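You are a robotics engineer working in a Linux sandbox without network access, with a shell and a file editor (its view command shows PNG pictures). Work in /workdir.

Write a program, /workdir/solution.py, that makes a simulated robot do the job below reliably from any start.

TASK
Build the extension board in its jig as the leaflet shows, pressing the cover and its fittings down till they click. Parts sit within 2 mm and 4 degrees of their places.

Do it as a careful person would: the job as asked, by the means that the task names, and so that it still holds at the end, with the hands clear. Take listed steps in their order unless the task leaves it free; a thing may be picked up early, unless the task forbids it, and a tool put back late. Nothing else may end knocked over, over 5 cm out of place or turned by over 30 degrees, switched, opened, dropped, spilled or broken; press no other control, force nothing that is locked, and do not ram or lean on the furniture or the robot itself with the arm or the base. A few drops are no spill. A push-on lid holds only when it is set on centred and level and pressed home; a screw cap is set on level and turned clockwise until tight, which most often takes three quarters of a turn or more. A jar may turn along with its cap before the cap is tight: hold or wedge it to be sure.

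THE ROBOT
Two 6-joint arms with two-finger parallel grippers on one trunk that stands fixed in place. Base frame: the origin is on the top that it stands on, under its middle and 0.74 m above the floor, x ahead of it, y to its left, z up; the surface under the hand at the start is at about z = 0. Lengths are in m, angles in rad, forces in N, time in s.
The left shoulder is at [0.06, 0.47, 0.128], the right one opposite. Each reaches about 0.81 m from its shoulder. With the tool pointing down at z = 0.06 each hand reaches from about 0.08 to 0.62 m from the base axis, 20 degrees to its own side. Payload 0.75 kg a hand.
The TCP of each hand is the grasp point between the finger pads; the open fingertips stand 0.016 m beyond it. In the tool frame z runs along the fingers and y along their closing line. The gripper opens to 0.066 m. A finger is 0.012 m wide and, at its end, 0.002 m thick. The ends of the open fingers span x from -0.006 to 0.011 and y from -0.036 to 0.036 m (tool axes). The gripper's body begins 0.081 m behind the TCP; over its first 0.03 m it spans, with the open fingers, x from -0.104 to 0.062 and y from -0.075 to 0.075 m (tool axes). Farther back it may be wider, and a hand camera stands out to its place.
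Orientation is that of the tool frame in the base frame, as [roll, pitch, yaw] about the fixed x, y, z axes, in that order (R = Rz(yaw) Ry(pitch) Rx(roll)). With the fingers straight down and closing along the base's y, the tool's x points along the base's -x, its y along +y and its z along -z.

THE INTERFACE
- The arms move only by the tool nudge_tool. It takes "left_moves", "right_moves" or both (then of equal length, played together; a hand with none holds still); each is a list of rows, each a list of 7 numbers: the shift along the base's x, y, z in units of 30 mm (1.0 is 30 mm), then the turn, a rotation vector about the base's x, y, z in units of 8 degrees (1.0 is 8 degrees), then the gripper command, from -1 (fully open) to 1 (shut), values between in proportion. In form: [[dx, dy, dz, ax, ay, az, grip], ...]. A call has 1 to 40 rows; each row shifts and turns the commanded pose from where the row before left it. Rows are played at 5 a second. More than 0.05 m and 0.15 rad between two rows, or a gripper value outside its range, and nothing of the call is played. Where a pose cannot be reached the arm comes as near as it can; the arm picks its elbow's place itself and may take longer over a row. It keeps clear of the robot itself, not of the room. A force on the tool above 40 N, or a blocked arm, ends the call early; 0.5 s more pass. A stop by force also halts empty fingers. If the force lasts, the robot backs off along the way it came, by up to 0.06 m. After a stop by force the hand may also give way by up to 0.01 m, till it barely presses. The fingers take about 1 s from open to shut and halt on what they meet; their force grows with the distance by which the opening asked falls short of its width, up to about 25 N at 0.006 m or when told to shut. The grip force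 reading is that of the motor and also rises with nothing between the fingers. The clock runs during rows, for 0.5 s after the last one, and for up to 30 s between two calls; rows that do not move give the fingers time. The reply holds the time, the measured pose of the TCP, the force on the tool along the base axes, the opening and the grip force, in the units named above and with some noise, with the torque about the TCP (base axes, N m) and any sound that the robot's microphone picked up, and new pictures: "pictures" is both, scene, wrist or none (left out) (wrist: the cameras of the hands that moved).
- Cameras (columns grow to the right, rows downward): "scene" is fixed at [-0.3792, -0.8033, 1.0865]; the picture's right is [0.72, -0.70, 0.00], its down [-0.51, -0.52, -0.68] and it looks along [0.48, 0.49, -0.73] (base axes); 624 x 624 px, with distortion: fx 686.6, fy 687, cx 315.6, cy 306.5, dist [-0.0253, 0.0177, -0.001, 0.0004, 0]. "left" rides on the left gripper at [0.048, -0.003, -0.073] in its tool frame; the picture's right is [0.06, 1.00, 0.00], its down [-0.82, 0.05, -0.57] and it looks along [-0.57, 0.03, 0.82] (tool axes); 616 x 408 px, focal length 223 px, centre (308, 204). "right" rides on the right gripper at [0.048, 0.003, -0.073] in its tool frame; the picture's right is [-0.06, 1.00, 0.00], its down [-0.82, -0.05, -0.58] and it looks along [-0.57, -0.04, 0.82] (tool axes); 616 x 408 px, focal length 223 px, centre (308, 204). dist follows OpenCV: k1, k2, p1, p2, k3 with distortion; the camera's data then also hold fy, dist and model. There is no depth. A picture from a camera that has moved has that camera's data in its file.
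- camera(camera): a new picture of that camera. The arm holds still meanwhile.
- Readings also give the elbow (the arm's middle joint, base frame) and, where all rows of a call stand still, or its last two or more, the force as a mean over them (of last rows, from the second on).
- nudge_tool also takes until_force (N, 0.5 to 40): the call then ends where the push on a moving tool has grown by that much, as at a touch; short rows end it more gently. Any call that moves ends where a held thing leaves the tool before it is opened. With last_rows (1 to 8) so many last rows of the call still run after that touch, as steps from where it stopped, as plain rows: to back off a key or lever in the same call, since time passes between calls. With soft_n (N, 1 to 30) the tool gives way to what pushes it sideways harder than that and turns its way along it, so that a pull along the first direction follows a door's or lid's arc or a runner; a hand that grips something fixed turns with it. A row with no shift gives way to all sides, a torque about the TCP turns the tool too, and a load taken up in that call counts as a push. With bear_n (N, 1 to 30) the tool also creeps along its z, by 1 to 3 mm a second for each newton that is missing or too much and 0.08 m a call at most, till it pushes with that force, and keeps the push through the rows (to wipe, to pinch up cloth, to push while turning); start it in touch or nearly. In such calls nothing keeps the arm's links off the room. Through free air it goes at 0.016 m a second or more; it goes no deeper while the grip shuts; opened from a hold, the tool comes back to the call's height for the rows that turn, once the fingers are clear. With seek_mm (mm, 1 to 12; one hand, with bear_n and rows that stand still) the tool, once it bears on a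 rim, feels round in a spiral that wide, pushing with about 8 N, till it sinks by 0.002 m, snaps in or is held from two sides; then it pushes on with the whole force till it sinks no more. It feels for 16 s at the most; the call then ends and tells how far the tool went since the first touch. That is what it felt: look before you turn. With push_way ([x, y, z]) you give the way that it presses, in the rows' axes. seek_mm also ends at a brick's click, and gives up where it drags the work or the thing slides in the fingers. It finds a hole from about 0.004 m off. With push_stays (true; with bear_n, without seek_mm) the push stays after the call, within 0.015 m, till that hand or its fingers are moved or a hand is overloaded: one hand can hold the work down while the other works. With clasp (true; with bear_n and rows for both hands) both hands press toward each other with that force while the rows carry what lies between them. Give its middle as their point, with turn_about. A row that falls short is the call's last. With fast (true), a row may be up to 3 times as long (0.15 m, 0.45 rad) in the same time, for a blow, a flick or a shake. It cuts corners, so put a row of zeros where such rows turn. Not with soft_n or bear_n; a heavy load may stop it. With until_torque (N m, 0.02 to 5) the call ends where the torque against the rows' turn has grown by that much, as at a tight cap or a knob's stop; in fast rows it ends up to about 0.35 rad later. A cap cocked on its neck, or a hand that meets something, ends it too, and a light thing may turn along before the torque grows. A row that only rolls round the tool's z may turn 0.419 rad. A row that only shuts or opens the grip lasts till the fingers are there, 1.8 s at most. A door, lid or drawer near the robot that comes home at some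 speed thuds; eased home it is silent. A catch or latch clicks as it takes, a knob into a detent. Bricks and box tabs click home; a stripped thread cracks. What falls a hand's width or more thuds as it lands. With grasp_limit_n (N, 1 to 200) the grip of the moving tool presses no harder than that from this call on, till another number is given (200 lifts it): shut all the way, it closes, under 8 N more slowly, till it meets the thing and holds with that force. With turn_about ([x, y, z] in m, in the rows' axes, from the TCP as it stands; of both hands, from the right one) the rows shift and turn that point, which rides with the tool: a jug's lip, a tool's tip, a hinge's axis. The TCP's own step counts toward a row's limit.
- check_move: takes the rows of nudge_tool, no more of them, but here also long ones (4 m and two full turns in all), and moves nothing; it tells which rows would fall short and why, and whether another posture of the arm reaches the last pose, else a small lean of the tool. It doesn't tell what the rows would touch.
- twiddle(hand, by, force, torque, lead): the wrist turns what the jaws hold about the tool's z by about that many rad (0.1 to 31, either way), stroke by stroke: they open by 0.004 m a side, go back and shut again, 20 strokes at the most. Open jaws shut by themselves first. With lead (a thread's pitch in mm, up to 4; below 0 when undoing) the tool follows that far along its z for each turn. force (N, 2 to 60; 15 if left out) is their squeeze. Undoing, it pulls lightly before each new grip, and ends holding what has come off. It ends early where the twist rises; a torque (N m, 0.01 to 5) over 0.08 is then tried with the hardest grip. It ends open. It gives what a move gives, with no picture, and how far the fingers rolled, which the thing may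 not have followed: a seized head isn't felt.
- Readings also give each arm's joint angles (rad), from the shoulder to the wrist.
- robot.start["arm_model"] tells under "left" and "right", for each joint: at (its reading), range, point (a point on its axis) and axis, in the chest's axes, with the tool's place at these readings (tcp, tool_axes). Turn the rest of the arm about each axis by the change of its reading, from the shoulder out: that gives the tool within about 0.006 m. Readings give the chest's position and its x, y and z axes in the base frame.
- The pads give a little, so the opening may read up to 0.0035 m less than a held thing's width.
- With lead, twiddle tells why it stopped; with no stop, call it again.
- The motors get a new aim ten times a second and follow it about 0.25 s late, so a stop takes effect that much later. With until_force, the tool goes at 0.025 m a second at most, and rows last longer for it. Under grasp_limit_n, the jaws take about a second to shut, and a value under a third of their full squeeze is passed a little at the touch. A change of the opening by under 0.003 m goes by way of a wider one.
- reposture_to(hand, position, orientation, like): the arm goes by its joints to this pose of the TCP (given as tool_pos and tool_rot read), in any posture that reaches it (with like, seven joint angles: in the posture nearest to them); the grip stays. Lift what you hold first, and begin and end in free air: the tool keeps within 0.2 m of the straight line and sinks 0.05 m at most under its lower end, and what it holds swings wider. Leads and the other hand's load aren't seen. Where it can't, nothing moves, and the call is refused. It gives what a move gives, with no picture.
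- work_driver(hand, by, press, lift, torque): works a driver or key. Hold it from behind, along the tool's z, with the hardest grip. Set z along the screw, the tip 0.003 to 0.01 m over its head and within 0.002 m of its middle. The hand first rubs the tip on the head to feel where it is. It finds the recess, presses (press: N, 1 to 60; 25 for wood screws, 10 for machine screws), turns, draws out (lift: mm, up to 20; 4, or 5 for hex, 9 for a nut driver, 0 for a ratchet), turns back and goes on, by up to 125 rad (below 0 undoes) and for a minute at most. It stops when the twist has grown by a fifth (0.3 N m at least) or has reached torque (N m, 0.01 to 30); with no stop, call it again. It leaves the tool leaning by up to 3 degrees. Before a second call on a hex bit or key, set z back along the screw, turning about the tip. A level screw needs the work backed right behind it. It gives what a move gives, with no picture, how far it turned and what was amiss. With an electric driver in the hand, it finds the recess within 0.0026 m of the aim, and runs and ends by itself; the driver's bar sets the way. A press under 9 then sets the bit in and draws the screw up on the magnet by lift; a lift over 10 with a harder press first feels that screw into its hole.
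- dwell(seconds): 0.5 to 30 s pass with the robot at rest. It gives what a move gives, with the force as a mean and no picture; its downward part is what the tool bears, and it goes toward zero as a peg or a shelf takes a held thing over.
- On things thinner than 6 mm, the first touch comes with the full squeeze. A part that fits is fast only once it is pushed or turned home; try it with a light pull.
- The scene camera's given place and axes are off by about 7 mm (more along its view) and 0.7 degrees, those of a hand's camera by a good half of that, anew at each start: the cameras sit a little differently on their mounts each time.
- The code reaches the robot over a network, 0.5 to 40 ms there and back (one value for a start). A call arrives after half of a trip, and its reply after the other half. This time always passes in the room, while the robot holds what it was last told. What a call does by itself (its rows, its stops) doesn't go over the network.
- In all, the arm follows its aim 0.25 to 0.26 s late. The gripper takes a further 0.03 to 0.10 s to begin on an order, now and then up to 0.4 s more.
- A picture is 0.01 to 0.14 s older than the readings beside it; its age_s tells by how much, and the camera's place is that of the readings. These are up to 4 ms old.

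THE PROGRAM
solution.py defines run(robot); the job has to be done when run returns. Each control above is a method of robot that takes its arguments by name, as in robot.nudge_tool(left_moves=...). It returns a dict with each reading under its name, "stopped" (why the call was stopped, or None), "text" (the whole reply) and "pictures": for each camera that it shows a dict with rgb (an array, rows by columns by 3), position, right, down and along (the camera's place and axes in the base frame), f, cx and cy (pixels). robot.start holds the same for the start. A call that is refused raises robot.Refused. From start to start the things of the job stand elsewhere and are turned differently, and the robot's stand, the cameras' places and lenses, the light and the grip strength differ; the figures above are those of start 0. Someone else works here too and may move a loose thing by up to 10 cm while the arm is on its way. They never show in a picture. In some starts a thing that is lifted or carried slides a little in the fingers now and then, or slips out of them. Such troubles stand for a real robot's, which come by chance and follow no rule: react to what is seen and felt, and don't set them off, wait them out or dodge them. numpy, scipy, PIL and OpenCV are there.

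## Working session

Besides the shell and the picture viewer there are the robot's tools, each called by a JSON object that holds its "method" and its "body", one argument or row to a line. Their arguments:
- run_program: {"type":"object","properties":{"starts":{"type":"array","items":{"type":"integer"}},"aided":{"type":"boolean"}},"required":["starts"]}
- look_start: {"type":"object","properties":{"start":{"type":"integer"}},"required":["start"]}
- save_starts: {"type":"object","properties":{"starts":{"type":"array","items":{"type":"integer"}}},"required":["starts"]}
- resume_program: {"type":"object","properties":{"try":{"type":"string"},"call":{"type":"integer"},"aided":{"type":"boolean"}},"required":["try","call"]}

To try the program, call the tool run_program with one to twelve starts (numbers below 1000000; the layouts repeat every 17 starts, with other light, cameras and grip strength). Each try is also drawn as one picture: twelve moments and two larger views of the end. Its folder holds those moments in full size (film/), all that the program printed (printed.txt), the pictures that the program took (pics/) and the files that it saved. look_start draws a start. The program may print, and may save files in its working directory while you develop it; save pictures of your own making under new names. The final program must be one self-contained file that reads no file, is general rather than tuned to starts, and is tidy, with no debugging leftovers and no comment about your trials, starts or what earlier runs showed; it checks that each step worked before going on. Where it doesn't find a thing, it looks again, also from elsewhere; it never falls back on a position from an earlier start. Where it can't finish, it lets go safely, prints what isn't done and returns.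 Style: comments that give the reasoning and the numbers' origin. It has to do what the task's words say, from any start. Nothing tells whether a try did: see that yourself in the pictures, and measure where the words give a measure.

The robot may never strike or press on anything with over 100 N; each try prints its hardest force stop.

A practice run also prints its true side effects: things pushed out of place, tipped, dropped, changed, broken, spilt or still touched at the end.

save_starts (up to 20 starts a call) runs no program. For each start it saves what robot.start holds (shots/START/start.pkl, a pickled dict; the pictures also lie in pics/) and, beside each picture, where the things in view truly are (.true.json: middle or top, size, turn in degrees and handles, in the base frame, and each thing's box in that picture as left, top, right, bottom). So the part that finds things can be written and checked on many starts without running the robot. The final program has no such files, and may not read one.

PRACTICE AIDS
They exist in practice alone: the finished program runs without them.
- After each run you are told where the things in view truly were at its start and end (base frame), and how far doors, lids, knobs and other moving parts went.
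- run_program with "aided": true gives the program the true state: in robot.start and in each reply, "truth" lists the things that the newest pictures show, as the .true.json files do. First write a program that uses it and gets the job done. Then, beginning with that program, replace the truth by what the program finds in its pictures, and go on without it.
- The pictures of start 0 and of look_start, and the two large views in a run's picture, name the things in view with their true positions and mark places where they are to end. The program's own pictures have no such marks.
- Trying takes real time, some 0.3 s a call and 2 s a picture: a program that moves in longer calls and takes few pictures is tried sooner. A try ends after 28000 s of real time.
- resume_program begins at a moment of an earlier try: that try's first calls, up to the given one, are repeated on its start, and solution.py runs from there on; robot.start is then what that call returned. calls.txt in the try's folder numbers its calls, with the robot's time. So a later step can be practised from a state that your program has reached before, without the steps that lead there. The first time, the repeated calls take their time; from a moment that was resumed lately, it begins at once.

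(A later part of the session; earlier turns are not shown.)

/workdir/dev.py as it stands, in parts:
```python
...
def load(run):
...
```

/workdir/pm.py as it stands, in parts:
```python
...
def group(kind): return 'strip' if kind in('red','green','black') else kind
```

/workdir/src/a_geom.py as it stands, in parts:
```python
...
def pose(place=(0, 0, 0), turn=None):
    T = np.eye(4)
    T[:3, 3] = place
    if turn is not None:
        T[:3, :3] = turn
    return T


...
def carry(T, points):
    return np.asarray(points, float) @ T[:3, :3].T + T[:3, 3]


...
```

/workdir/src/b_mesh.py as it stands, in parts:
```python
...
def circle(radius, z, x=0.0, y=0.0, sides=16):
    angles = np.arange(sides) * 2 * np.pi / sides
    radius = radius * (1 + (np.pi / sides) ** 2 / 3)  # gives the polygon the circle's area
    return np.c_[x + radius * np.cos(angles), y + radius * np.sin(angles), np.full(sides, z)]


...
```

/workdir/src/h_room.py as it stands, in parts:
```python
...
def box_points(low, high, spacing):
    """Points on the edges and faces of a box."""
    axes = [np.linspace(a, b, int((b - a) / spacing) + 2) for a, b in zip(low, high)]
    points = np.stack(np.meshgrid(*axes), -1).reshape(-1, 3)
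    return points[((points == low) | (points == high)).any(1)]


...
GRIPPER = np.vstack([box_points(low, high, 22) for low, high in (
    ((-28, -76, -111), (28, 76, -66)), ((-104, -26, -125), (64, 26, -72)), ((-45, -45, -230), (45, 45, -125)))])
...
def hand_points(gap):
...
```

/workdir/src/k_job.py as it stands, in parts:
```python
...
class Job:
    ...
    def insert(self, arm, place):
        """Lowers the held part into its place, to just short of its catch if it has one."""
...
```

{"method": "run_program", "body": {
  "starts": [26],
  "aided": true
}}

```text
start 26: the program ran to its end; ended at 19 s after 702 calls; force stops 0; side effects: none; picture: runs/025_start26/film.png
truly, at the start (base frame, m): white lower shell middle [0.222, 0.357, 0.011], turned 83.0 degrees; red contact strip middle [0.454, -0.388, 0.012], turned -66.0 degrees; green contact strip middle [0.044, -0.313, 0.012], turned -110.0 degrees; black contact strip middle [0.2, -0.279, 0.017], turned -89.0 degrees; terminal block middle [0.112, 0.066, 0.01], turned -21.0 degrees; blue cover middle [0.325, 0.022, 0.014], turned 93.0 degrees; socket insert middle [0.104, -0.024, 0.01], turned 165.0 degrees; socket insert middle [0.42, -0.245, 0.01], turned 159.0 degrees; socket insert middle [0.364, -0.378, 0.01], turned 78.0 degrees; socket insert middle [0.207, -0.445, 0.01], turned 154.0 degrees; switch module middle [0.352, 0.284, 0.011], turned 169.0 degrees; fuse holder middle [0.313, 0.184, 0.011], turned -114.0 degrees; pilot lens middle [0.425, 0.266, 0.01], turned -70.0 degrees; strip stand middle [0.233, -0.278, 0.006], turned -89.0 degrees; leaflet middle [0.499, 0.025, 0.133], turned -90.0 degrees; small parts stand middle [0.305, 0.395, 0.007], turned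 -90.0 degrees
truly, at the end (base frame, m): white lower shell middle [0.222, 0.357, 0.011], turned 83.0 degrees; red contact strip middle [0.454, -0.388, 0.012], turned -66.0 degrees; green contact strip middle [0.044, -0.313, 0.012], turned -110.0 degrees; black contact strip middle [0.2, -0.279, 0.017], turned -89.0 degrees; terminal block middle [0.112, 0.066, 0.01], turned -21.0 degrees; blue cover middle [0.325, 0.022, 0.014], turned 93.0 degrees; socket insert middle [0.104, -0.024, 0.01], turned 165.0 degrees; socket insert middle [0.42, -0.245, 0.01], turned 159.0 degrees; socket insert middle [0.364, -0.378, 0.01], turned 78.0 degrees; socket insert middle [0.207, -0.445, 0.01], turned 154.0 degrees; switch module middle [0.352, 0.284, 0.011], turned 169.0 degrees; fuse holder middle [0.313, 0.184, 0.011], turned -114.0 degrees; pilot lens middle [0.425, 0.266, 0.01], turned -70.0 degrees; strip stand middle [0.233, -0.278, 0.006], turned -89.0 degrees; leaflet middle [0.499, 0.025, 0.133], turned -90.0 degrees; small parts stand middle [0.305, 0.395, 0.007], turned -90.0 degrees
{'stopped': None, 'text': "right hand would fall short: row 20, 21, 22, 23, 24, 25, 26, 27, 28, 29, 30, 31, 32, 33, 34, 35, 36, 37, 38 (row 20: the arm would meet the robot's body; short by 0.006 m and 0.0 rad; no clear posture reaches the last pose from here)", 'right hand would fall short': "row 20, 21, 22, 23, 24, 25, 26, 27, 28, 29, 30, 31, 32, 33, 34, 35, 36, 37, 38 (row 20: the arm would meet the robot's body; short by 0.006 m and 0.0 rad; no clear posture reaches the last pose from here)"
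```

```bash
cd /workdir && export OMP_NUM_THREADS=1 && cat > z2.py <<'E'
import sys,pickle,re,collections; sys.path.insert(0,'src')
from h_room import *
d=pickle.load(open('runs/025_start26/cm.pkl','rb'))
S=np.array([60.,-470,128]); data=[]; c=collections.Counter()
for o,az,z,R,radii,r in d:
    m=re.search(r'\(row (\d+): ([^;]*); short by ([\d.]+)',r['text'])
    c[m and (m.group(2),int(m.group(1))>3)]+=1
    if m and 'body' in m.group(2) and int(m.group(1))>3:
        k=int(m.group(1))-3; rr=radii[k]+1000*float(m.group(3))
        data.append((o,az,z,R,radii[k],1000*float(m.group(3)),pose(S*[1,1,0]+rot(Z*az)@X*(radii[k]+2)+Z*z,R)))
print(c,len(data)); print(collections.Counter(x[5] for x in data))
pickle.dump(data,open('cm3.pkl','wb'))
import matplotlib
E
python z2.py 2>&1 | tail -5
cat > z3.py <<'E'
import sys,pickle; sys.path.insert(0,'src')
from h_room import *
data=pickle.load(open('cm3.pkl','rb')); S=np.array([60.,-470,128])
img=np.full((900,1500,3),255,np.uint8)
# radius at the boundary against the direction of the column in the tool frame; colour: lean toward the column
for o,az,z,R,r,sh,T in data:
    u=-rot(Z*az)@X; v=R.T@u; a=np.degrees(np.arctan2(v[1],v[0])); lean=np.degrees(np.arcsin(v[2]))
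    col=(0,0,0) if abs(lean)<1 else (0,int(200-4*min(lean,45)),255) if lean>0 else (255,int(200+4*max(lean,-45)),0)
    p=(int((a+180)*4+30),int(880-(r-80)*4.6))
    cv2.circle(img,p,3 if z<50 else 6,col,-1 if o==66 else 1)
for r in range(100,261,20): cv2.putText(img,str(r),(0,int(880-(r-80)*4.6)),0,.5,(0,0,0))
cv2.imwrite('v/a.png',img)
E
python z3.py
```

```text
Counter({4.0: 156, 6.0: 127, 5.0: 123, 7.0: 105, 3.0: 55, 8.0: 17})
Traceback (most recent call last):
  File "/workdir/z2.py", line 13, in <module>
    import matplotlib
ModuleNotFoundError: No module named 'matplotlib'
```

View /workdir/v/a.png

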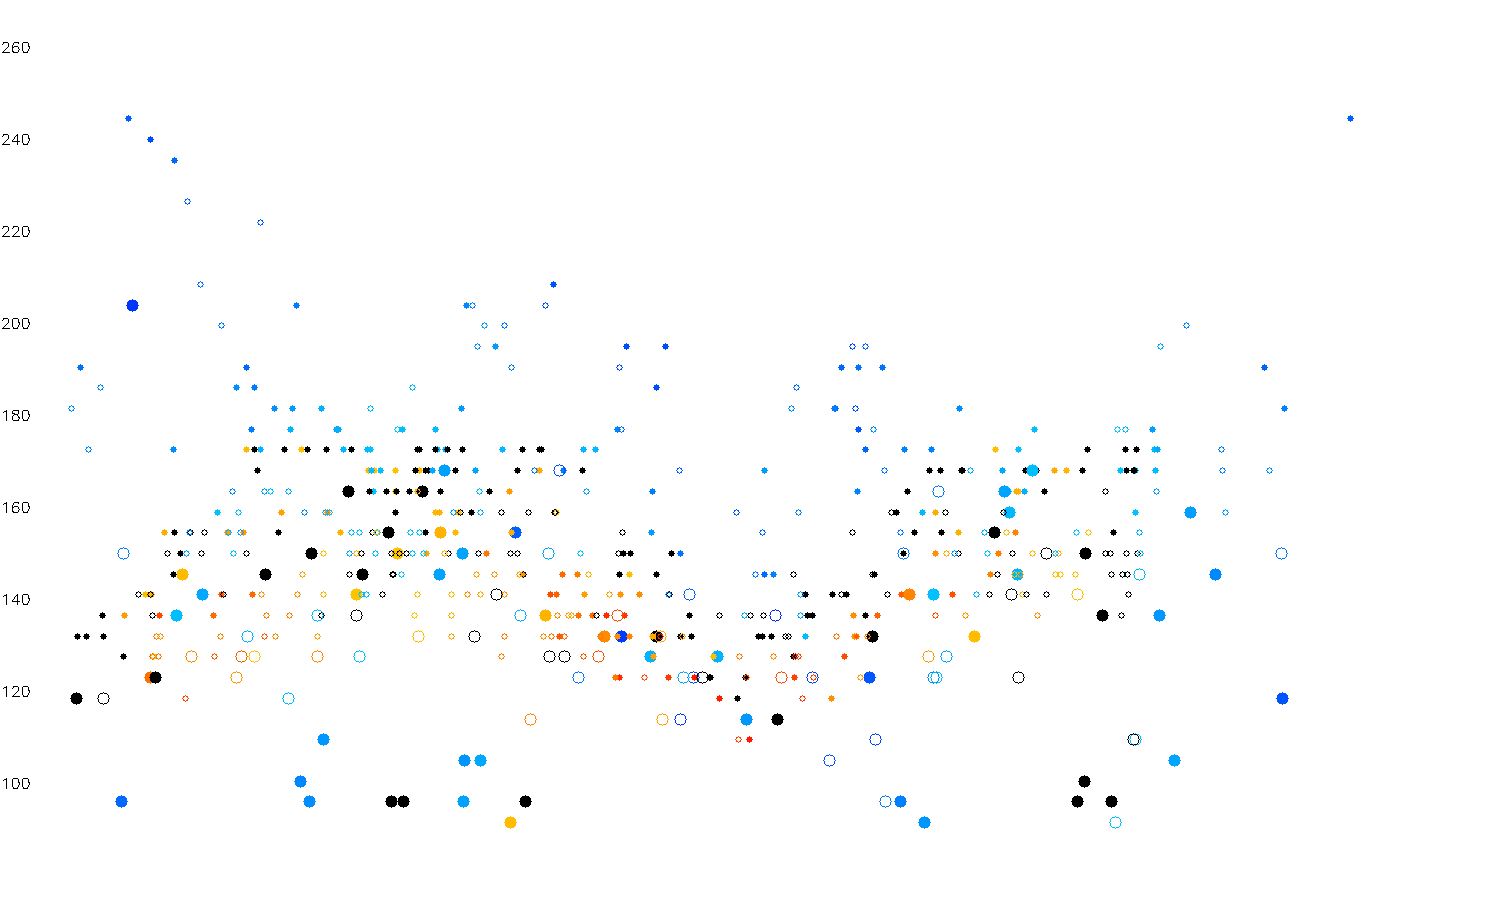

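```bash
cd /workdir && export OMP_NUM_THREADS=1 && cat > z4.py <<'E'
import sys,pickle; sys.path.insert(0,'src')
from h_room import *
data=pickle.load(open('cm3.pkl','rb')); S=np.array([60.,-470,128])
ZS=np.array([0,25,50,75,100,125,150,175,200,230,260])
def pts(o,p):
    # rail half x, half y, z0, z1; bracket -x, +x, half y, z0 ; wrist
    G=[box_points(np.array((-p[0],-p[1],-111)),np.array((p[0],p[1],-p[2])),1e9),
       box_points(np.array((-p[3],-p[5],-125)),np.array((p[4],p[5],-p[6])),1e9),
       box_points(np.array((-p[7],-p[7],-230)),np.array((p[7],p[7],-125)),1e9)]
    out=[]
    for g in G:
        for a,b in itertools.combinations(g,2):
            if (a!=b).sum()==1: out+=[a+(b-a)*s for s in np.linspace(0,1,7)]
    F=hand_points(o)[len(GRIPPER):]
    return np.vstack([out,F])
def gaps(x,detail=False):
    P={o:pts(o,x[12:]) for o in (30,66)}; res=[]
    for o,az,z,R,r,sh,T in data:
        w=carry(T,P[o]); rr=np.hypot(w[:,0]-60-x[11]*(w[:,2]<60),w[:,1]+470)
        g=rr-np.interp(w[:,2],ZS,x[:11]); k=g.argmin()
        res.append((g[k],k,w[k,2]) if detail else g[k])
    return np.array(res)
x0=np.r_[110,110,100,96,96,96,96,80,60,40,0,0, 28,76,66,104,64,26,72,45.]
f=lambda x:np.r_[gaps(x),0.1*(x-x0)]
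r=optimize.least_squares(f,x0,loss='soft_l1',f_scale=2,diff_step=None,x_scale=10,max_nfev=25)
print(r.x.round()); g=gaps(r.x,True); print(np.percentile(g[:,0],[0,2,10,25,50,75,90,98,100]).round(1))
n=len(pts(30,x0[12:]))-len(hand_points(30))+len(GRIPPER)
for i in np.argsort(-np.abs(g[:,0]))[:25]:
    o,az,z,R,rr,sh,T=data[i]; v=R.T@(-rot(Z*az)@X)
    print('%.0f'%g[i,0],'part',int(g[i,1])//84 if g[i,1]<n else 'finger','h %.0f'%g[i,2],'o',o,'az %.0f z %.0f r %.0f'%(np.degrees(az),z,rr),v.round(2))
print(collections.Counter(int(k)//84 if k<n else 'f' for k in g[:,1]))
E
python z4.py
```

```text
[ 88. 102. 104. 107.  65.  36.  27.  -4.  16.  12.  -1.  13.  13.  82.
  76.  97.  63.  38. 102.  20.]
[-25.5 -16.3  -9.1  -4.4   0.2   3.6   7.6  12.9  28.9]
29 part finger h 60 o 30 az -34 z 21 r 182 [ 0.95  0.17 -0.25]
28 part finger h 67 o 66 az 61 z 17 r 169 [ 0.98  0.06 -0.19]
-26 part 1 h 88 o 30 az 74 z 19 r 156 [-0.75 -0.62 -0.23]
-25 part finger h 83 o 66 az 5 z 98 r 102 [0.11 0.99 0.  ]
-20 part 1 h 79 o 30 az 99 z 32 r 192 [ 0.72 -0.46 -0.51]
-19 part finger h 88 o 66 az 97 z 103 r 97 [ 0.56 -0.83  0.  ]
-19 part finger h 74 o 66 az -64 z 28 r 164 [ 0.36  0.93 -0.1 ]
-19 part finger h 89 o 66 az 49 z 104 r 97 [-0.01  1.   -0.  ]
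-18 part finger h 90 o 66 az 33 z 105 r 97 [ 0.06 -1.    0.  ]
-18 part finger h 73 o 66 az 74 z 26 r 160 [ 0.35 -0.94  0.  ]
-17 part 0 h 83 o 30 az -16 z 30 r 174 [-0.44  0.83 -0.33]
-17 part 1 h 90 o 66 az 55 z 73 r 205 [-0.72 -0.35 -0.6 ]
-17 part finger h 59 o 30 az 6 z 21 r 151 [0.41 0.91 0.  ]
17 part finger h 58 o 66 az 3 z 47 r 164 [ 0.86 -0.39 -0.32]
-17 part 1 h 140 o 30 az 21 z 92 r 124 [ 0.81  0.23 -0.55]
-16 part 1 h 79 o 66 az 104 z 33 r 196 [ 0.73 -0.44 -0.52]
-16 part finger h 74 o 66 az 74 z 18 r 169 [ 0.45  0.88 -0.15]
-15 part finger h 94 o 66 az -24 z 108 r 92 [ 0.5  -0.86  0.05]
-15 part finger h 59 o 66 az -2 z 38 r 174 [-0.2   0.97 -0.13]
-15 part finger h 53 o 66 az 13 z 15 r 169 [0.12 0.99 0.  ]
-15 part finger h 67 o 66 az 74 z 25 r 156 [-0.21 -0.97  0.08]
-15 part finger h 68 o 66 az 66 z 27 r 169 [ 0.36 -0.92 -0.15]
15 part 1 h 203 o 66 az 91 z 98 r 124 [-0.85 -0.52  0.  ]
-15 part finger h 58 o 30 az 84 z 30 r 142 [-0.1  -0.99 -0.04]
-14 part finger h 59 o 30 az 16 z 19 r 151 [0.02 1.   0.  ]
Counter({'f': 492, 1: 60, 0: 31})
```

```bash
cd /workdir && export OMP_NUM_THREADS=1 && cat > z5.py <<'E'
import sys,pickle; sys.path.insert(0,'src')
from h_room import *
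data=pickle.load(open('cm3.pkl','rb'))
Ts=np.array([d[-1] for d in data]); O=np.array([d[0] for d in data],float)
K=6 # finger spheres
M=6 # body spheres
def sdf(w,c):
    out=np.stack([np.hypot(w[...,0]-60-c[2],w[...,1]+470)-c[0],w[...,2]-c[1]],-1)
    return np.linalg.norm(np.maximum(out,0),axis=-1)+np.minimum(out.max(-1),0)
def gaps(x,detail=False):
    c1,c2=x[:3],x[3:6]; F=x[6:6+4*K].reshape(K,4); B=x[6+4*K:].reshape(M,4)
    P=[];R=[]
    for s in (1,-1):
        p=np.repeat(F[None,:,:3],len(O),0); p[:,:,1]=s*(p[:,:,1]+O[:,None]/2); P.append(p); R.append(F[:,3])
        p=np.repeat(B[None,:,:3]*[1,s,1],len(O),0); P.append(p); R.append(B[:,3])
    P=np.concatenate(P,1); R=np.concatenate(R)
    w=np.einsum('nij,nkj->nki',Ts[:,:3,:3],P)+Ts[:,None,:3,3]
    g=np.stack([sdf(w,c1)-R,sdf(w,c2)-R],1).reshape(len(O),-1)
    return (g.min(1),g.argmin(1)) if detail else g.min(1)
rnd=np.random.default_rng(int(sys.argv[1])); best=None
for it in range(14):
    x0=np.r_[70,60,0,45,170,0, np.array([[0,5,10,15],[0,15,-15,22],[15,25,-45,22],[-15,25,-45,22],[15,25,-60,22],[-15,25,-60,22]]).ravel(),
        np.array([[0,60,-85,30],[-85,10,-95,30],[45,10,-90,30],[0,10,-150,40],[0,10,-200,40],[-50,30,-100,30]]).ravel()].astype(float)
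    xs=(x0 if best is None or it%3==0 else best.x)+rnd.normal(0,7,len(x0))
    r=optimize.least_squares(lambda x:np.r_[gaps(x),0.03*(x-x0)],xs,loss='soft_l1',f_scale=1.5,x_scale=10,max_nfev=60)
    if best is None or r.cost<best.cost: best=r
x=best.x; print(best.cost,x[:6].round()); print(x[6:].reshape(-1,4).round().tolist()); g,k=gaps(x,True); print(np.percentile(g,[0,2,10,25,50,75,90,98,100]).round(1))
print(sorted(collections.Counter((int(i)//24,int(i)%12) for i in k).items()))
E
python z5.py 1 & python z5.py 2; wait
```

```text
1679.4636319075519 [124.  92.   6.  64. 181. -15.]
[[-0.0, -3.0, 5.0, -5.0], [5.0, 7.0, -25.0, -3.0], [-30.0, 30.0, -42.0, -20.0], [-3.0, 36.0, -80.0, -11.0], [22.0, 22.0, -40.0, -12.0], [-17.0, 22.0, -34.0, -12.0], [4.0, 51.0, -86.0, 10.0], [-102.0, 0.0, -58.0, -32.0], [38.0, 9.0, -71.0, -1.0], [-5.0, -1.0, -131.0, 26.0], [-26.0, 2.0, -165.0, 48.0], [-77.0, 8.0, -124.0, 10.0]]
[-13.4  -8.2  -5.2  -2.3  -0.    2.3   4.2   7.2  12.5]
[((0, 0), 88), ((0, 1), 93), ((0, 2), 40), ((0, 4), 155), ((0, 5), 74), ((0, 6), 49), ((0, 7), 3), ((0, 8), 32), ((0, 10), 1), ((0, 11), 9), ((1, 1), 1), ((1, 2), 3), ((1, 4), 6), ((1, 5), 2), ((1, 6), 10), ((1, 8), 5), ((1, 9), 3), ((1, 10), 4), ((1, 11), 5)]
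1639.628637319981 [135. 105.   6.  75. 176.  -0.]
[[1.0, -1.0, 7.0, -19.0], [4.0, 5.0, -28.0, -12.0], [21.0, 20.0, -44.0, -22.0], [-19.0, 22.0, -36.0, -24.0], [9.0, 21.0, -81.0, -7.0], [-32.0, 33.0, -41.0, -35.0], [-4.0, 58.0, -95.0, -3.0], [-52.0, 28.0, -115.0, -14.0], [34.0, 10.0, -75.0, -12.0], [-29.0, 7.0, -167.0, 3.0], [-24.0, 23.0, -230.0, 59.0], [-41.0, -2.0, -68.0, -10.0]]
[-13.1  -7.9  -5.   -2.3   0.    2.2   4.3   6.7  17.9]
[((0, 0), 89), ((0, 1), 96), ((0, 2), 155), ((0, 3), 72), ((0, 4), 27), ((0, 5), 36), ((0, 6), 26), ((0, 7), 1), ((0, 8), 28), ((0, 11), 8), ((1, 1), 5), ((1, 2), 13), ((1, 3), 2), ((1, 4), 1), ((1, 5), 1), ((1, 6), 3), ((1, 7), 1), ((1, 8), 5), ((1, 10), 13), ((1, 11), 1)]
```

```bash
cd /workdir && export OMP_NUM_THREADS=1 && cat > z6.py <<'E'
import sys,pickle; sys.path.insert(0,'src')
from h_room import *
data=pickle.load(open('cm3.pkl','rb'))
img=np.full((700,1500,3),255,np.uint8)
for o,az,z,R,r,sh,T in data:
    v=R.T@(-rot(Z*az)@X)
    if abs(v[2])>.15: continue
    F=carry(T,hand_points(o)[len(GRIPPER):]); rr=np.hypot(F[:,0]-60,F[:,1]+470)
    # the lower outline of the fingers in (radius, height)
    for a,b in zip(rr,F[:,2]):
        if a<140: cv2.circle(img,(int(a*4.5),int(690-b*3.5)),1,(0,0,0) if o==66 else (0,0,255),-1)
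    for p in F[rr<140]: 
        if p[2]<80: cv2.circle(img,(int(1000+(p[0]-60)*2.4),int(400-(p[1]+470)*2.4)),1,(int(255-3*max(p[2],0)),0,int(3*max(p[2],0))),-1)
for r in range(0,141,20): cv2.putText(img,str(r),(int(r*4.5),698),0,.5,(0,0,0))
for r in range(0,200,20): cv2.putText(img,str(r),(0,int(690-r*3.5)),0,.5,(0,0,0))
cv2.circle(img,(1000,400),240,(0,200,0),1)
cv2.imwrite('v/a.png',img)
E
python z6.py
```

```text
(no output)
```

View /workdir/v/a.png

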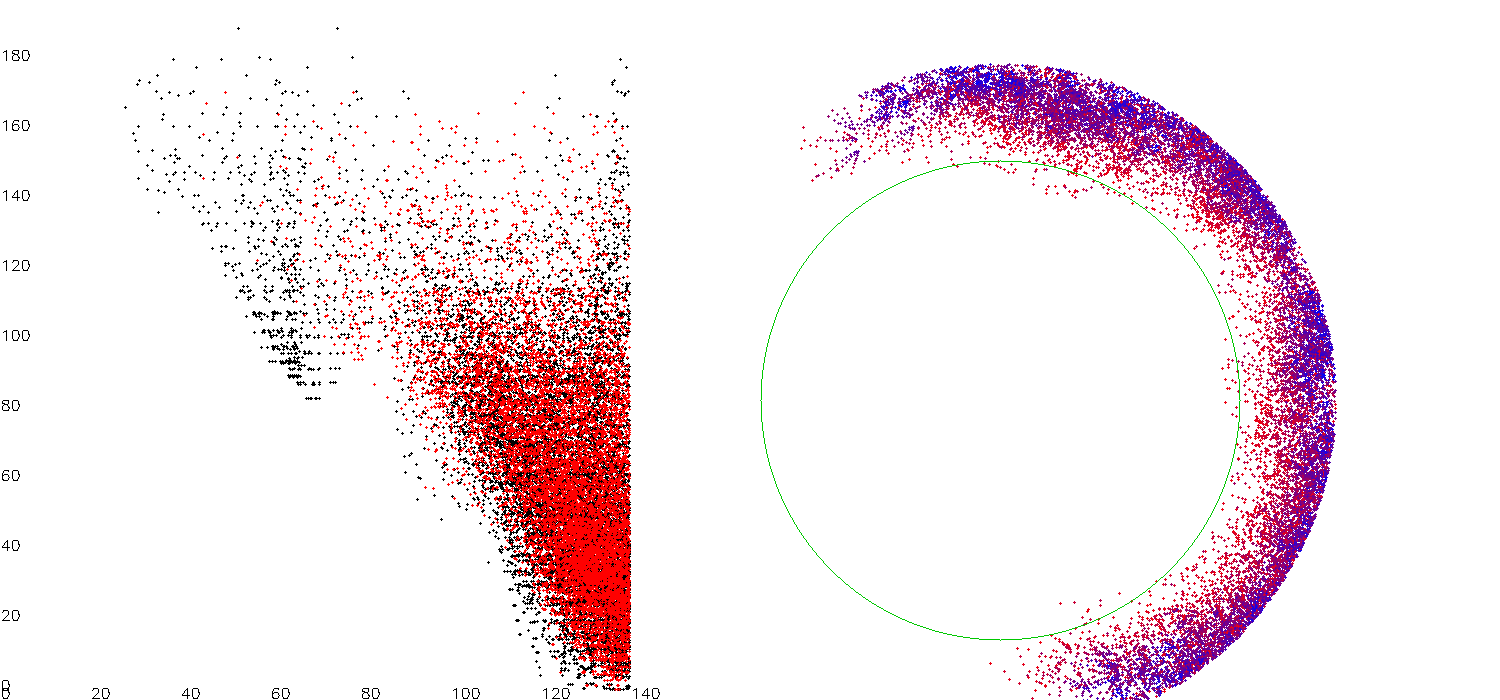

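```bash
cd /workdir && export OMP_NUM_THREADS=1 && cat > z7.py <<'E'
import sys,pickle; sys.path.insert(0,'src')
from h_room import *
data=pickle.load(open('cm3.pkl','rb'))
Ts=np.array([d[-1] for d in data]); O=np.array([d[0] for d in data],float)
def sdf(w,c):
    out=np.stack([np.hypot(w[...,0]-60-c[2],w[...,1]+470)-c[0],w[...,2]-c[1]],-1)
    return np.linalg.norm(np.maximum(out,0),axis=-1)+np.minimum(out.max(-1),0)-c[3]
def hull(V,n=5):
    V=np.array(V,float); return np.vstack([V]+[a+(b-a)*s for a,b in itertools.combinations(V,2) for s in np.linspace(0,1,n+2)[1:-1]])
def gaps(x,detail=False):
    c1,c2=x[:4],x[4:8]; p=x[8:]
    F=hull([[-5,2,16],[5,2,16],[p[0],p[1],p[2]],[p[3],p[1],p[4]],[p[0],0,p[2]],[p[3],0,p[4]],[22,p[1],-66],[-22,p[1],-66]],6)
    B=np.vstack([hull([[sx*p[5],p[6],z] for sx in (-1,1) for z in (-p[7],-111)],3),
                 hull([[xx,p[10],z] for xx,z0 in ((-p[8],p[11]),(p[9],p[12])) for z in (-z0,-125)],3),
                 hull([[sx*p[13],p[13],z] for sx in (-1,1) for z in (-125,-230)],3)])
    P=[]
    for s in (1,-1):
        q=np.repeat(F[None],len(O),0); q[:,:,1]=s*(q[:,:,1]+O[:,None]/2); P.append(q)
        P.append(np.repeat(B[None]*[1,s,1],len(O),0))
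    P=np.concatenate(P,1)
    w=P@Ts[:,:3,:3].transpose(0,2,1)+Ts[:,None,:3,3]
    g=np.stack([sdf(w,c1),sdf(w,c2)],1).reshape(len(O),-1)
    k=g.argmin(1); n=len(F)+len(B)
    return (g.min(1),k//(2*n),np.where(k%n<len(F),-1,(k%n-len(F))//22)) if detail else g.min(1)
rnd=np.random.default_rng(int(sys.argv[1])); best=None
x0=np.r_[95,70,0,15, 45,170,0,10, 27,35,-45,-22,-40, 20,70,72, 104,62,26,81,81,35].astype(float)
for it in range(4):
    xs=(x0 if best is None else best.x)+rnd.normal(0,4,len(x0))
    r=optimize.least_squares(lambda x:np.r_[gaps(x),0.05*(x-x0)],xs,loss='soft_l1',f_scale=1.5,x_scale=10,max_nfev=25)
    if best is None or r.cost<best.cost: best=r
x=best.x; print(best.cost,x.round()); g,c,k=gaps(x,True); print(np.percentile(g,[0,2,10,25,50,75,90,98,100]).round(1))
print(sorted(collections.Counter(zip(c.tolist(),k.tolist())).items()))
az=np.degrees([d[1] for d in data])
print([(a,np.median(g[(az>a)&(az<a+15)&(c==0)]).round(1)) for a in range(-70,100,15)])
E
python z7.py 1 & python z7.py 2; wait
```

```text
1746.3021027342238 [115.  84.   5.  -8.  42. 171.  -2.  -5.  26.  27. -42. -24. -40.  18.
  78.  70. 100.  51.  24.  86.  59.  35.]
[-16.9  -8.2  -5.3  -2.4   0.1   2.2   4.2   7.4  12.4]
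[((0, -1), 458), ((0, 0), 33), ((0, 1), 51), ((1, -1), 13), ((1, 0), 7), ((1, 1), 21)]
[(-70, np.float64(-0.7)), (-55, np.float64(1.6)), (-40, np.float64(2.2)), (-25, np.float64(0.8)), (-10, np.float64(-2.4)), (5, np.float64(-1.6)), (20, np.float64(0.7)), (35, np.float64(0.7)), (50, np.float64(-0.6)), (65, np.float64(-3.1)), (80, np.float64(-0.2)), (95, np.float64(2.5))]
1757.20125054444 [113.  81.   5.  -6.  70. 158.   1. -19.  32.  27. -51. -23. -35.  18.
  78.  69.  99.  49.  33. 108.  70.  33.]
[-12.2  -7.9  -5.   -2.4   0.1   2.2   4.4   7.   23.4]
[((0, -1), 486), ((0, 0), 32), ((0, 1), 27), ((1, -1), 24), ((1, 0), 1), ((1, 1), 13)]
[(-70, np.float64(-0.9)), (-55, np.float64(1.9)), (-40, np.float64(2.2)), (-25, np.float64(1.2)), (-10, np.float64(-2.2)), (5, np.float64(-1.6)), (20, np.float64(1.1)), (35, np.float64(0.2)), (50, np.float64(-0.6)), (65, np.float64(-2.2)), (80, np.float64(0.0)), (95, np.float64(2.0))]
```

```bash
cd /workdir && for s in 22 24; do echo "#### $s"; awk '/== switch/{f=1} /== pilot/{f=0} f' runs/024_start$s/trace.txt | grep -E "switch|adrift" | cut -c1-150 | head -52; done; grep -n "SWITCH" src/*.py
```

```text
#### 22
255 == switch 333.60
256 fit switch 0 0.67 0.49 118 1.04 [196.9 235.6 0.0]
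256 plan switch left 0.65 40 [196.0 237.2 0.0] [-4.0 0.0 -26.5 0.0 0.0 0.0] [299.9 7.6 39.9]
259 fit switch 0 0.75 0.64 131 0.77 [197.4 237.6 0.0]
259 plan switch left -0.35 40 [198.0 237.2 0.0] [-4.0 0.0 -26.5 0.0 0.0 0.0] [299.9 7.6 39.9]
260 fit switch 0 0.74 0.68 135 1.03 [197.5 235.6 0.0]
260 plan switch left -0.35 40 [197.7 236.1 0.0] [-4.0 0.0 -26.5 0.0 0.0 0.0] [299.9 7.6 39.9]
261 fit switch 0 0.73 0.64 133 0.73 [197.5 238.0 0.0]
261 plan switch left -0.35 40 [198.3 237.1 0.0] [-4.0 0.0 -26.5 0.0 0.0 0.0] [299.9 7.6 39.9]
262 fit switch 0 0.74 0.64 134 0.43 [196.5 236.6 0.0]
262 plan switch left -0.35 40 [197.8 236.2 0.0] [-4.0 0.0 -26.5 0.0 0.0 0.0] [299.9 7.6 39.9]
263 fit switch 0 0.73 0.66 153 0.89 [197.2 235.0 0.0]
263 plan switch left -0.35 40 [197.8 236.5 0.0] [-4.0 0.0 -26.5 0.0 0.0 0.0] [299.9 7.6 39.9]
264 fit switch 0 0.66 0.65 118 1.20 [199.1 236.8 0.0]
264 plan switch left -0.35 40 [198.3 237.2 0.0] [-4.0 0.0 -26.5 0.0 0.0 0.0] [299.9 7.6 39.9]
265 fit switch 0 0.73 0.59 154 0.81 [197.0 237.4 0.0]
265 plan switch left -0.35 40 [198.1 236.8 0.0] [-4.0 0.0 -26.5 0.0 0.0 0.0] [299.9 7.6 39.9]
266 fit switch 0 0.74 0.68 129 0.99 [197.7 236.0 0.0]
266 plan switch left -0.35 40 [197.8 236.5 0.0] [-4.0 0.0 -26.5 0.0 0.0 0.0] [299.9 7.6 39.9]
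267 fit switch 0 0.74 0.63 118 0.77 [197.0 237.7 0.0]
267 plan switch left -0.35 40 [198.1 237.2 0.0] [-4.0 0.0 -26.5 0.0 0.0 0.0] [299.9 7.6 39.9]
268 fit switch 0 0.73 0.68 126 0.78 [197.9 236.3 0.0]
268 EV setback switch hover the pictures disagree about the switch
268 == switch 707.10
271 fit switch 0 0.71 0.65 128 1.56 [199.1 235.4 0.0]
271 plan switch left 0.65 40 [198.7 237.6 0.0] [-4.0 0.0 -26.5 0.0 0.0 0.0] [300.5 6.9 39.8]
272 fit switch 0 0.75 0.65 134 1.25 [197.3 237.5 0.0]
272 plan switch left 0.05 40 [198.1 237.0 0.0] [-4.0 0.0 -26.5 0.0 0.0 0.0] [300.5 6.9 39.8]
273 fit switch 0 0.73 0.67 123 1.46 [198.3 236.6 0.0]
273 plan switch left -0.35 40 [197.5 236.3 0.0] [-4.0 0.0 -26.5 0.0 0.0 0.0] [300.5 6.9 39.8]
274 fit switch 0 0.68 0.62 119 1.19 [197.9 236.2 0.0]
274 plan switch left 0.05 40 [198.0 236.9 0.0] [-4.0 0.0 -26.5 0.0 0.0 0.0] [300.5 6.9 39.8]
275 fit switch 0 0.76 0.66 121 1.27 [198.0 235.7 0.0]
275 plan switch left -0.35 40 [197.6 236.5 0.0] [-4.0 0.0 -26.5 0.0 0.0 0.0] [300.5 6.9 39.8]
276 fit switch 0 0.73 0.62 116 0.93 [197.1 238.0 0.0]
276 plan switch left 0.05 40 [198.0 236.9 0.0] [-4.0 0.0 -26.5 0.0 0.0 0.0] [300.5 6.9 39.8]
277 fit switch 0 0.71 0.66 120 1.19 [197.8 235.4 0.0]
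277 plan switch left -0.35 40 [197.6 236.2 0.0] [-4.0 0.0 -26.5 0.0 0.0 0.0] [300.5 6.9 39.8]
278 fit switch 0 0.75 0.63 119 0.80 [197.3 237.6 0.0]
278 plan switch left 0.05 40 [198.0 237.1 0.0] [-4.0 0.0 -26.5 0.0 0.0 0.0] [300.5 6.9 39.8]
279 fit switch 0 0.74 0.69 133 0.86 [198.7 235.8 0.0]
279 plan switch left -0.35 40 [198.0 236.3 0.0] [-4.0 0.0 -26.5 0.0 0.0 0.0] [300.5 6.9 39.8]
280 fit switch 0 0.74 0.63 131 0.45 [197.3 237.7 0.0]
280 plan switch left 0.05 40 [198.1 237.0 0.0] [-4.0 0.0 -26.5 0.0 0.0 0.0] [300.5 6.9 39.8]
281 fit switch 0 0.76 0.67 119 0.60 [198.0 236.3 0.0]
281 EV setback switch hover the pictures disagree about the switch
281 == switch 783.60
284 fit switch 0 0.73 0.65 124 1.23 [199.4 236.2 0.0]
284 plan switch left 0.65 40 [198.4 237.4 0.0] [-4.0 0.0 -26.5 0.0 0.0 0.0] [299.6 6.9 39.4]
285 fit switch 0 0.75 0.63 132 0.90 [197.0 238.2 0.0]
285 plan switch left 0.72 40 [197.9 237.3 0.0] [4.0 0.0 -26.5 -0.0 -0.0 -180.0] [299.6 6.9 39.4]
286 fit switch 0 0.72 0.59 154 0.40 [197.8 237.8 0.0]
#### 24
291 == switch 434.50
293 fit switch 0 0.82 0.68 131 1.11 [400.6 431.4 0.0]
293 plan switch left 0.58 40 [402.0 435.4 0.0] [-4.0 0.0 -26.5 0.0 0.0 0.0] [201.6 104.3 39.0]
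294 fit switch 0 0.77 0.66 126 0.57 [401.1 431.4 0.0]
294 reject switch 0 0.39 0.18 55 0.02 [570.3 585.0 0.0]
294 plan switch left -0.42 40 [400.6 431.8 0.0] [-4.0 0.0 -26.5 0.0 0.0 0.0] [201.6 104.3 39.0]
295 fit switch 0 0.53 0.65 109 0.14 [402.0 432.0 0.0]
295 plan switch left -0.42 40 [400.0 430.2 0.0] [-4.0 0.0 -26.5 0.0 0.0 0.0] [201.6 104.3 39.0]
296 fit switch 0 0.58 0.66 149 1.14 [399.6 432.9 0.0]
296 plan switch left -0.42 40 [399.5 429.7 -0.0] [-4.0 0.0 -26.5 0.0 0.0 0.0] [201.6 104.3 39.0]
297 fit switch 0 0.77 0.63 112 0.84 [400.9 431.0 0.0]
297 reject switch 0 0.44 0.14 59 0.02 [572.5 584.5 0.0]
297 reject switch 0 0.44 0.09 48 0.07 [565.0 614.8 0.0]
297 plan switch left -0.42 40 [400.9 432.4 0.0] [-4.0 0.0 -26.5 0.0 0.0 0.0] [201.6 104.3 39.0]
298 fit switch 0 0.57 0.62 112 0.40 [401.4 431.5 0.0]
298 plan switch left -0.42 40 [399.7 430.1 0.0] [-4.0 0.0 -26.5 0.0 0.0 0.0] [201.6 104.3 39.0]
299 fit switch 0 0.53 0.67 152 0.59 [401.9 430.7 0.0]
299 plan switch left -0.42 40 [399.4 429.5 0.0] [-4.0 0.0 -26.5 0.0 0.0 0.0] [201.6 104.3 39.0]
300 fit switch 0 0.79 0.64 114 0.29 [400.6 430.7 0.0]
300 reject switch 0 0.42 0.13 60 0.27 [571.7 583.5 0.0]
300 plan switch left -0.42 40 [400.6 432.0 0.0] [-4.0 0.0 -26.5 0.0 0.0 0.0] [201.6 104.3 39.0]
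301 fit switch 0 0.56 0.66 108 0.10 [401.5 432.0 0.0]
301 plan switch left -0.42 40 [400.0 430.0 -0.0] [-4.0 0.0 -26.5 0.0 0.0 0.0] [201.6 104.3 39.0]
302 fit switch 0 0.78 0.65 114 0.21 [401.0 431.7 0.0]
302 reject switch 0 0.43 0.20 56 0.18 [573.4 585.6 0.0]
302 plan switch left -0.42 40 [401.0 432.2 0.0] [-4.0 0.0 -26.5 0.0 0.0 0.0] [201.6 104.3 39.0]
303 fit switch 0 0.79 0.69 150 0.70 [401.5 431.8 0.0]
303 EV setback switch close the pictures disagree about the switch
303 == switch 768.60
306 fit switch 0 0.79 0.66 122 1.48 [398.3 428.1 0.0]
306 plan switch left 0.78 31 [398.1 425.9 0.0] [0.0 -4.0 -26.5 0.0 0.0 90.0] [201.6 104.3 39.0]
307 fit switch 0 0.79 0.65 106 1.97 [400.1 430.8 0.0]
307 plan switch left -0.22 31 [401.1 430.7 0.0] [0.0 -4.0 -26.5 0.0 0.0 90.0] [201.6 104.3 39.0]
308 fit switch 0 0.71 0.56 136 1.39 [399.6 431.3 0.0]
308 plan switch left -0.22 31 [401.5 430.4 0.0] [0.0 -4.0 -26.5 0.0 0.0 90.0] [201.6 104.3 39.0]
327 seat switch 0.59 0.61 136 [0.4 1.6 5.1] [-0.1 -0.5 3.4 -0.1 0.0 0.1] [-0.4 -1.5 3.7 -5.3 0.9 0.1]
src/c_models.py:178:SWITCH = Kind("switch", switch_mesh(), [(0, 28), (QUARTER, 19)], (0, 0, 11), depth=11, clicks=True)
src/c_models.py:189:            [(SOCKET, x, 0) for x in WINDOWS] + [(SWITCH, -79, 0), (LENS, -109, 13.5), (FUSE, -109, -13.5)]])
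src/c_models.py:191:SOUGHT = (LEAFLET, JIG, STAND, COVER, SHELL, BLOCK, SOCKET, TERMINAL, *STRIPS.values(), SWITCH, LENS, FUSE)
src/j_lookout.py:119:                 else 2 if kind in (JIG, SHELL, COVER, SWITCH) and rest.upright else 1)
src/k_job.py:190:        if thing.doubt is not None or kind is SWITCH:  # a tilt, also the rocker's, shows only from the side
```

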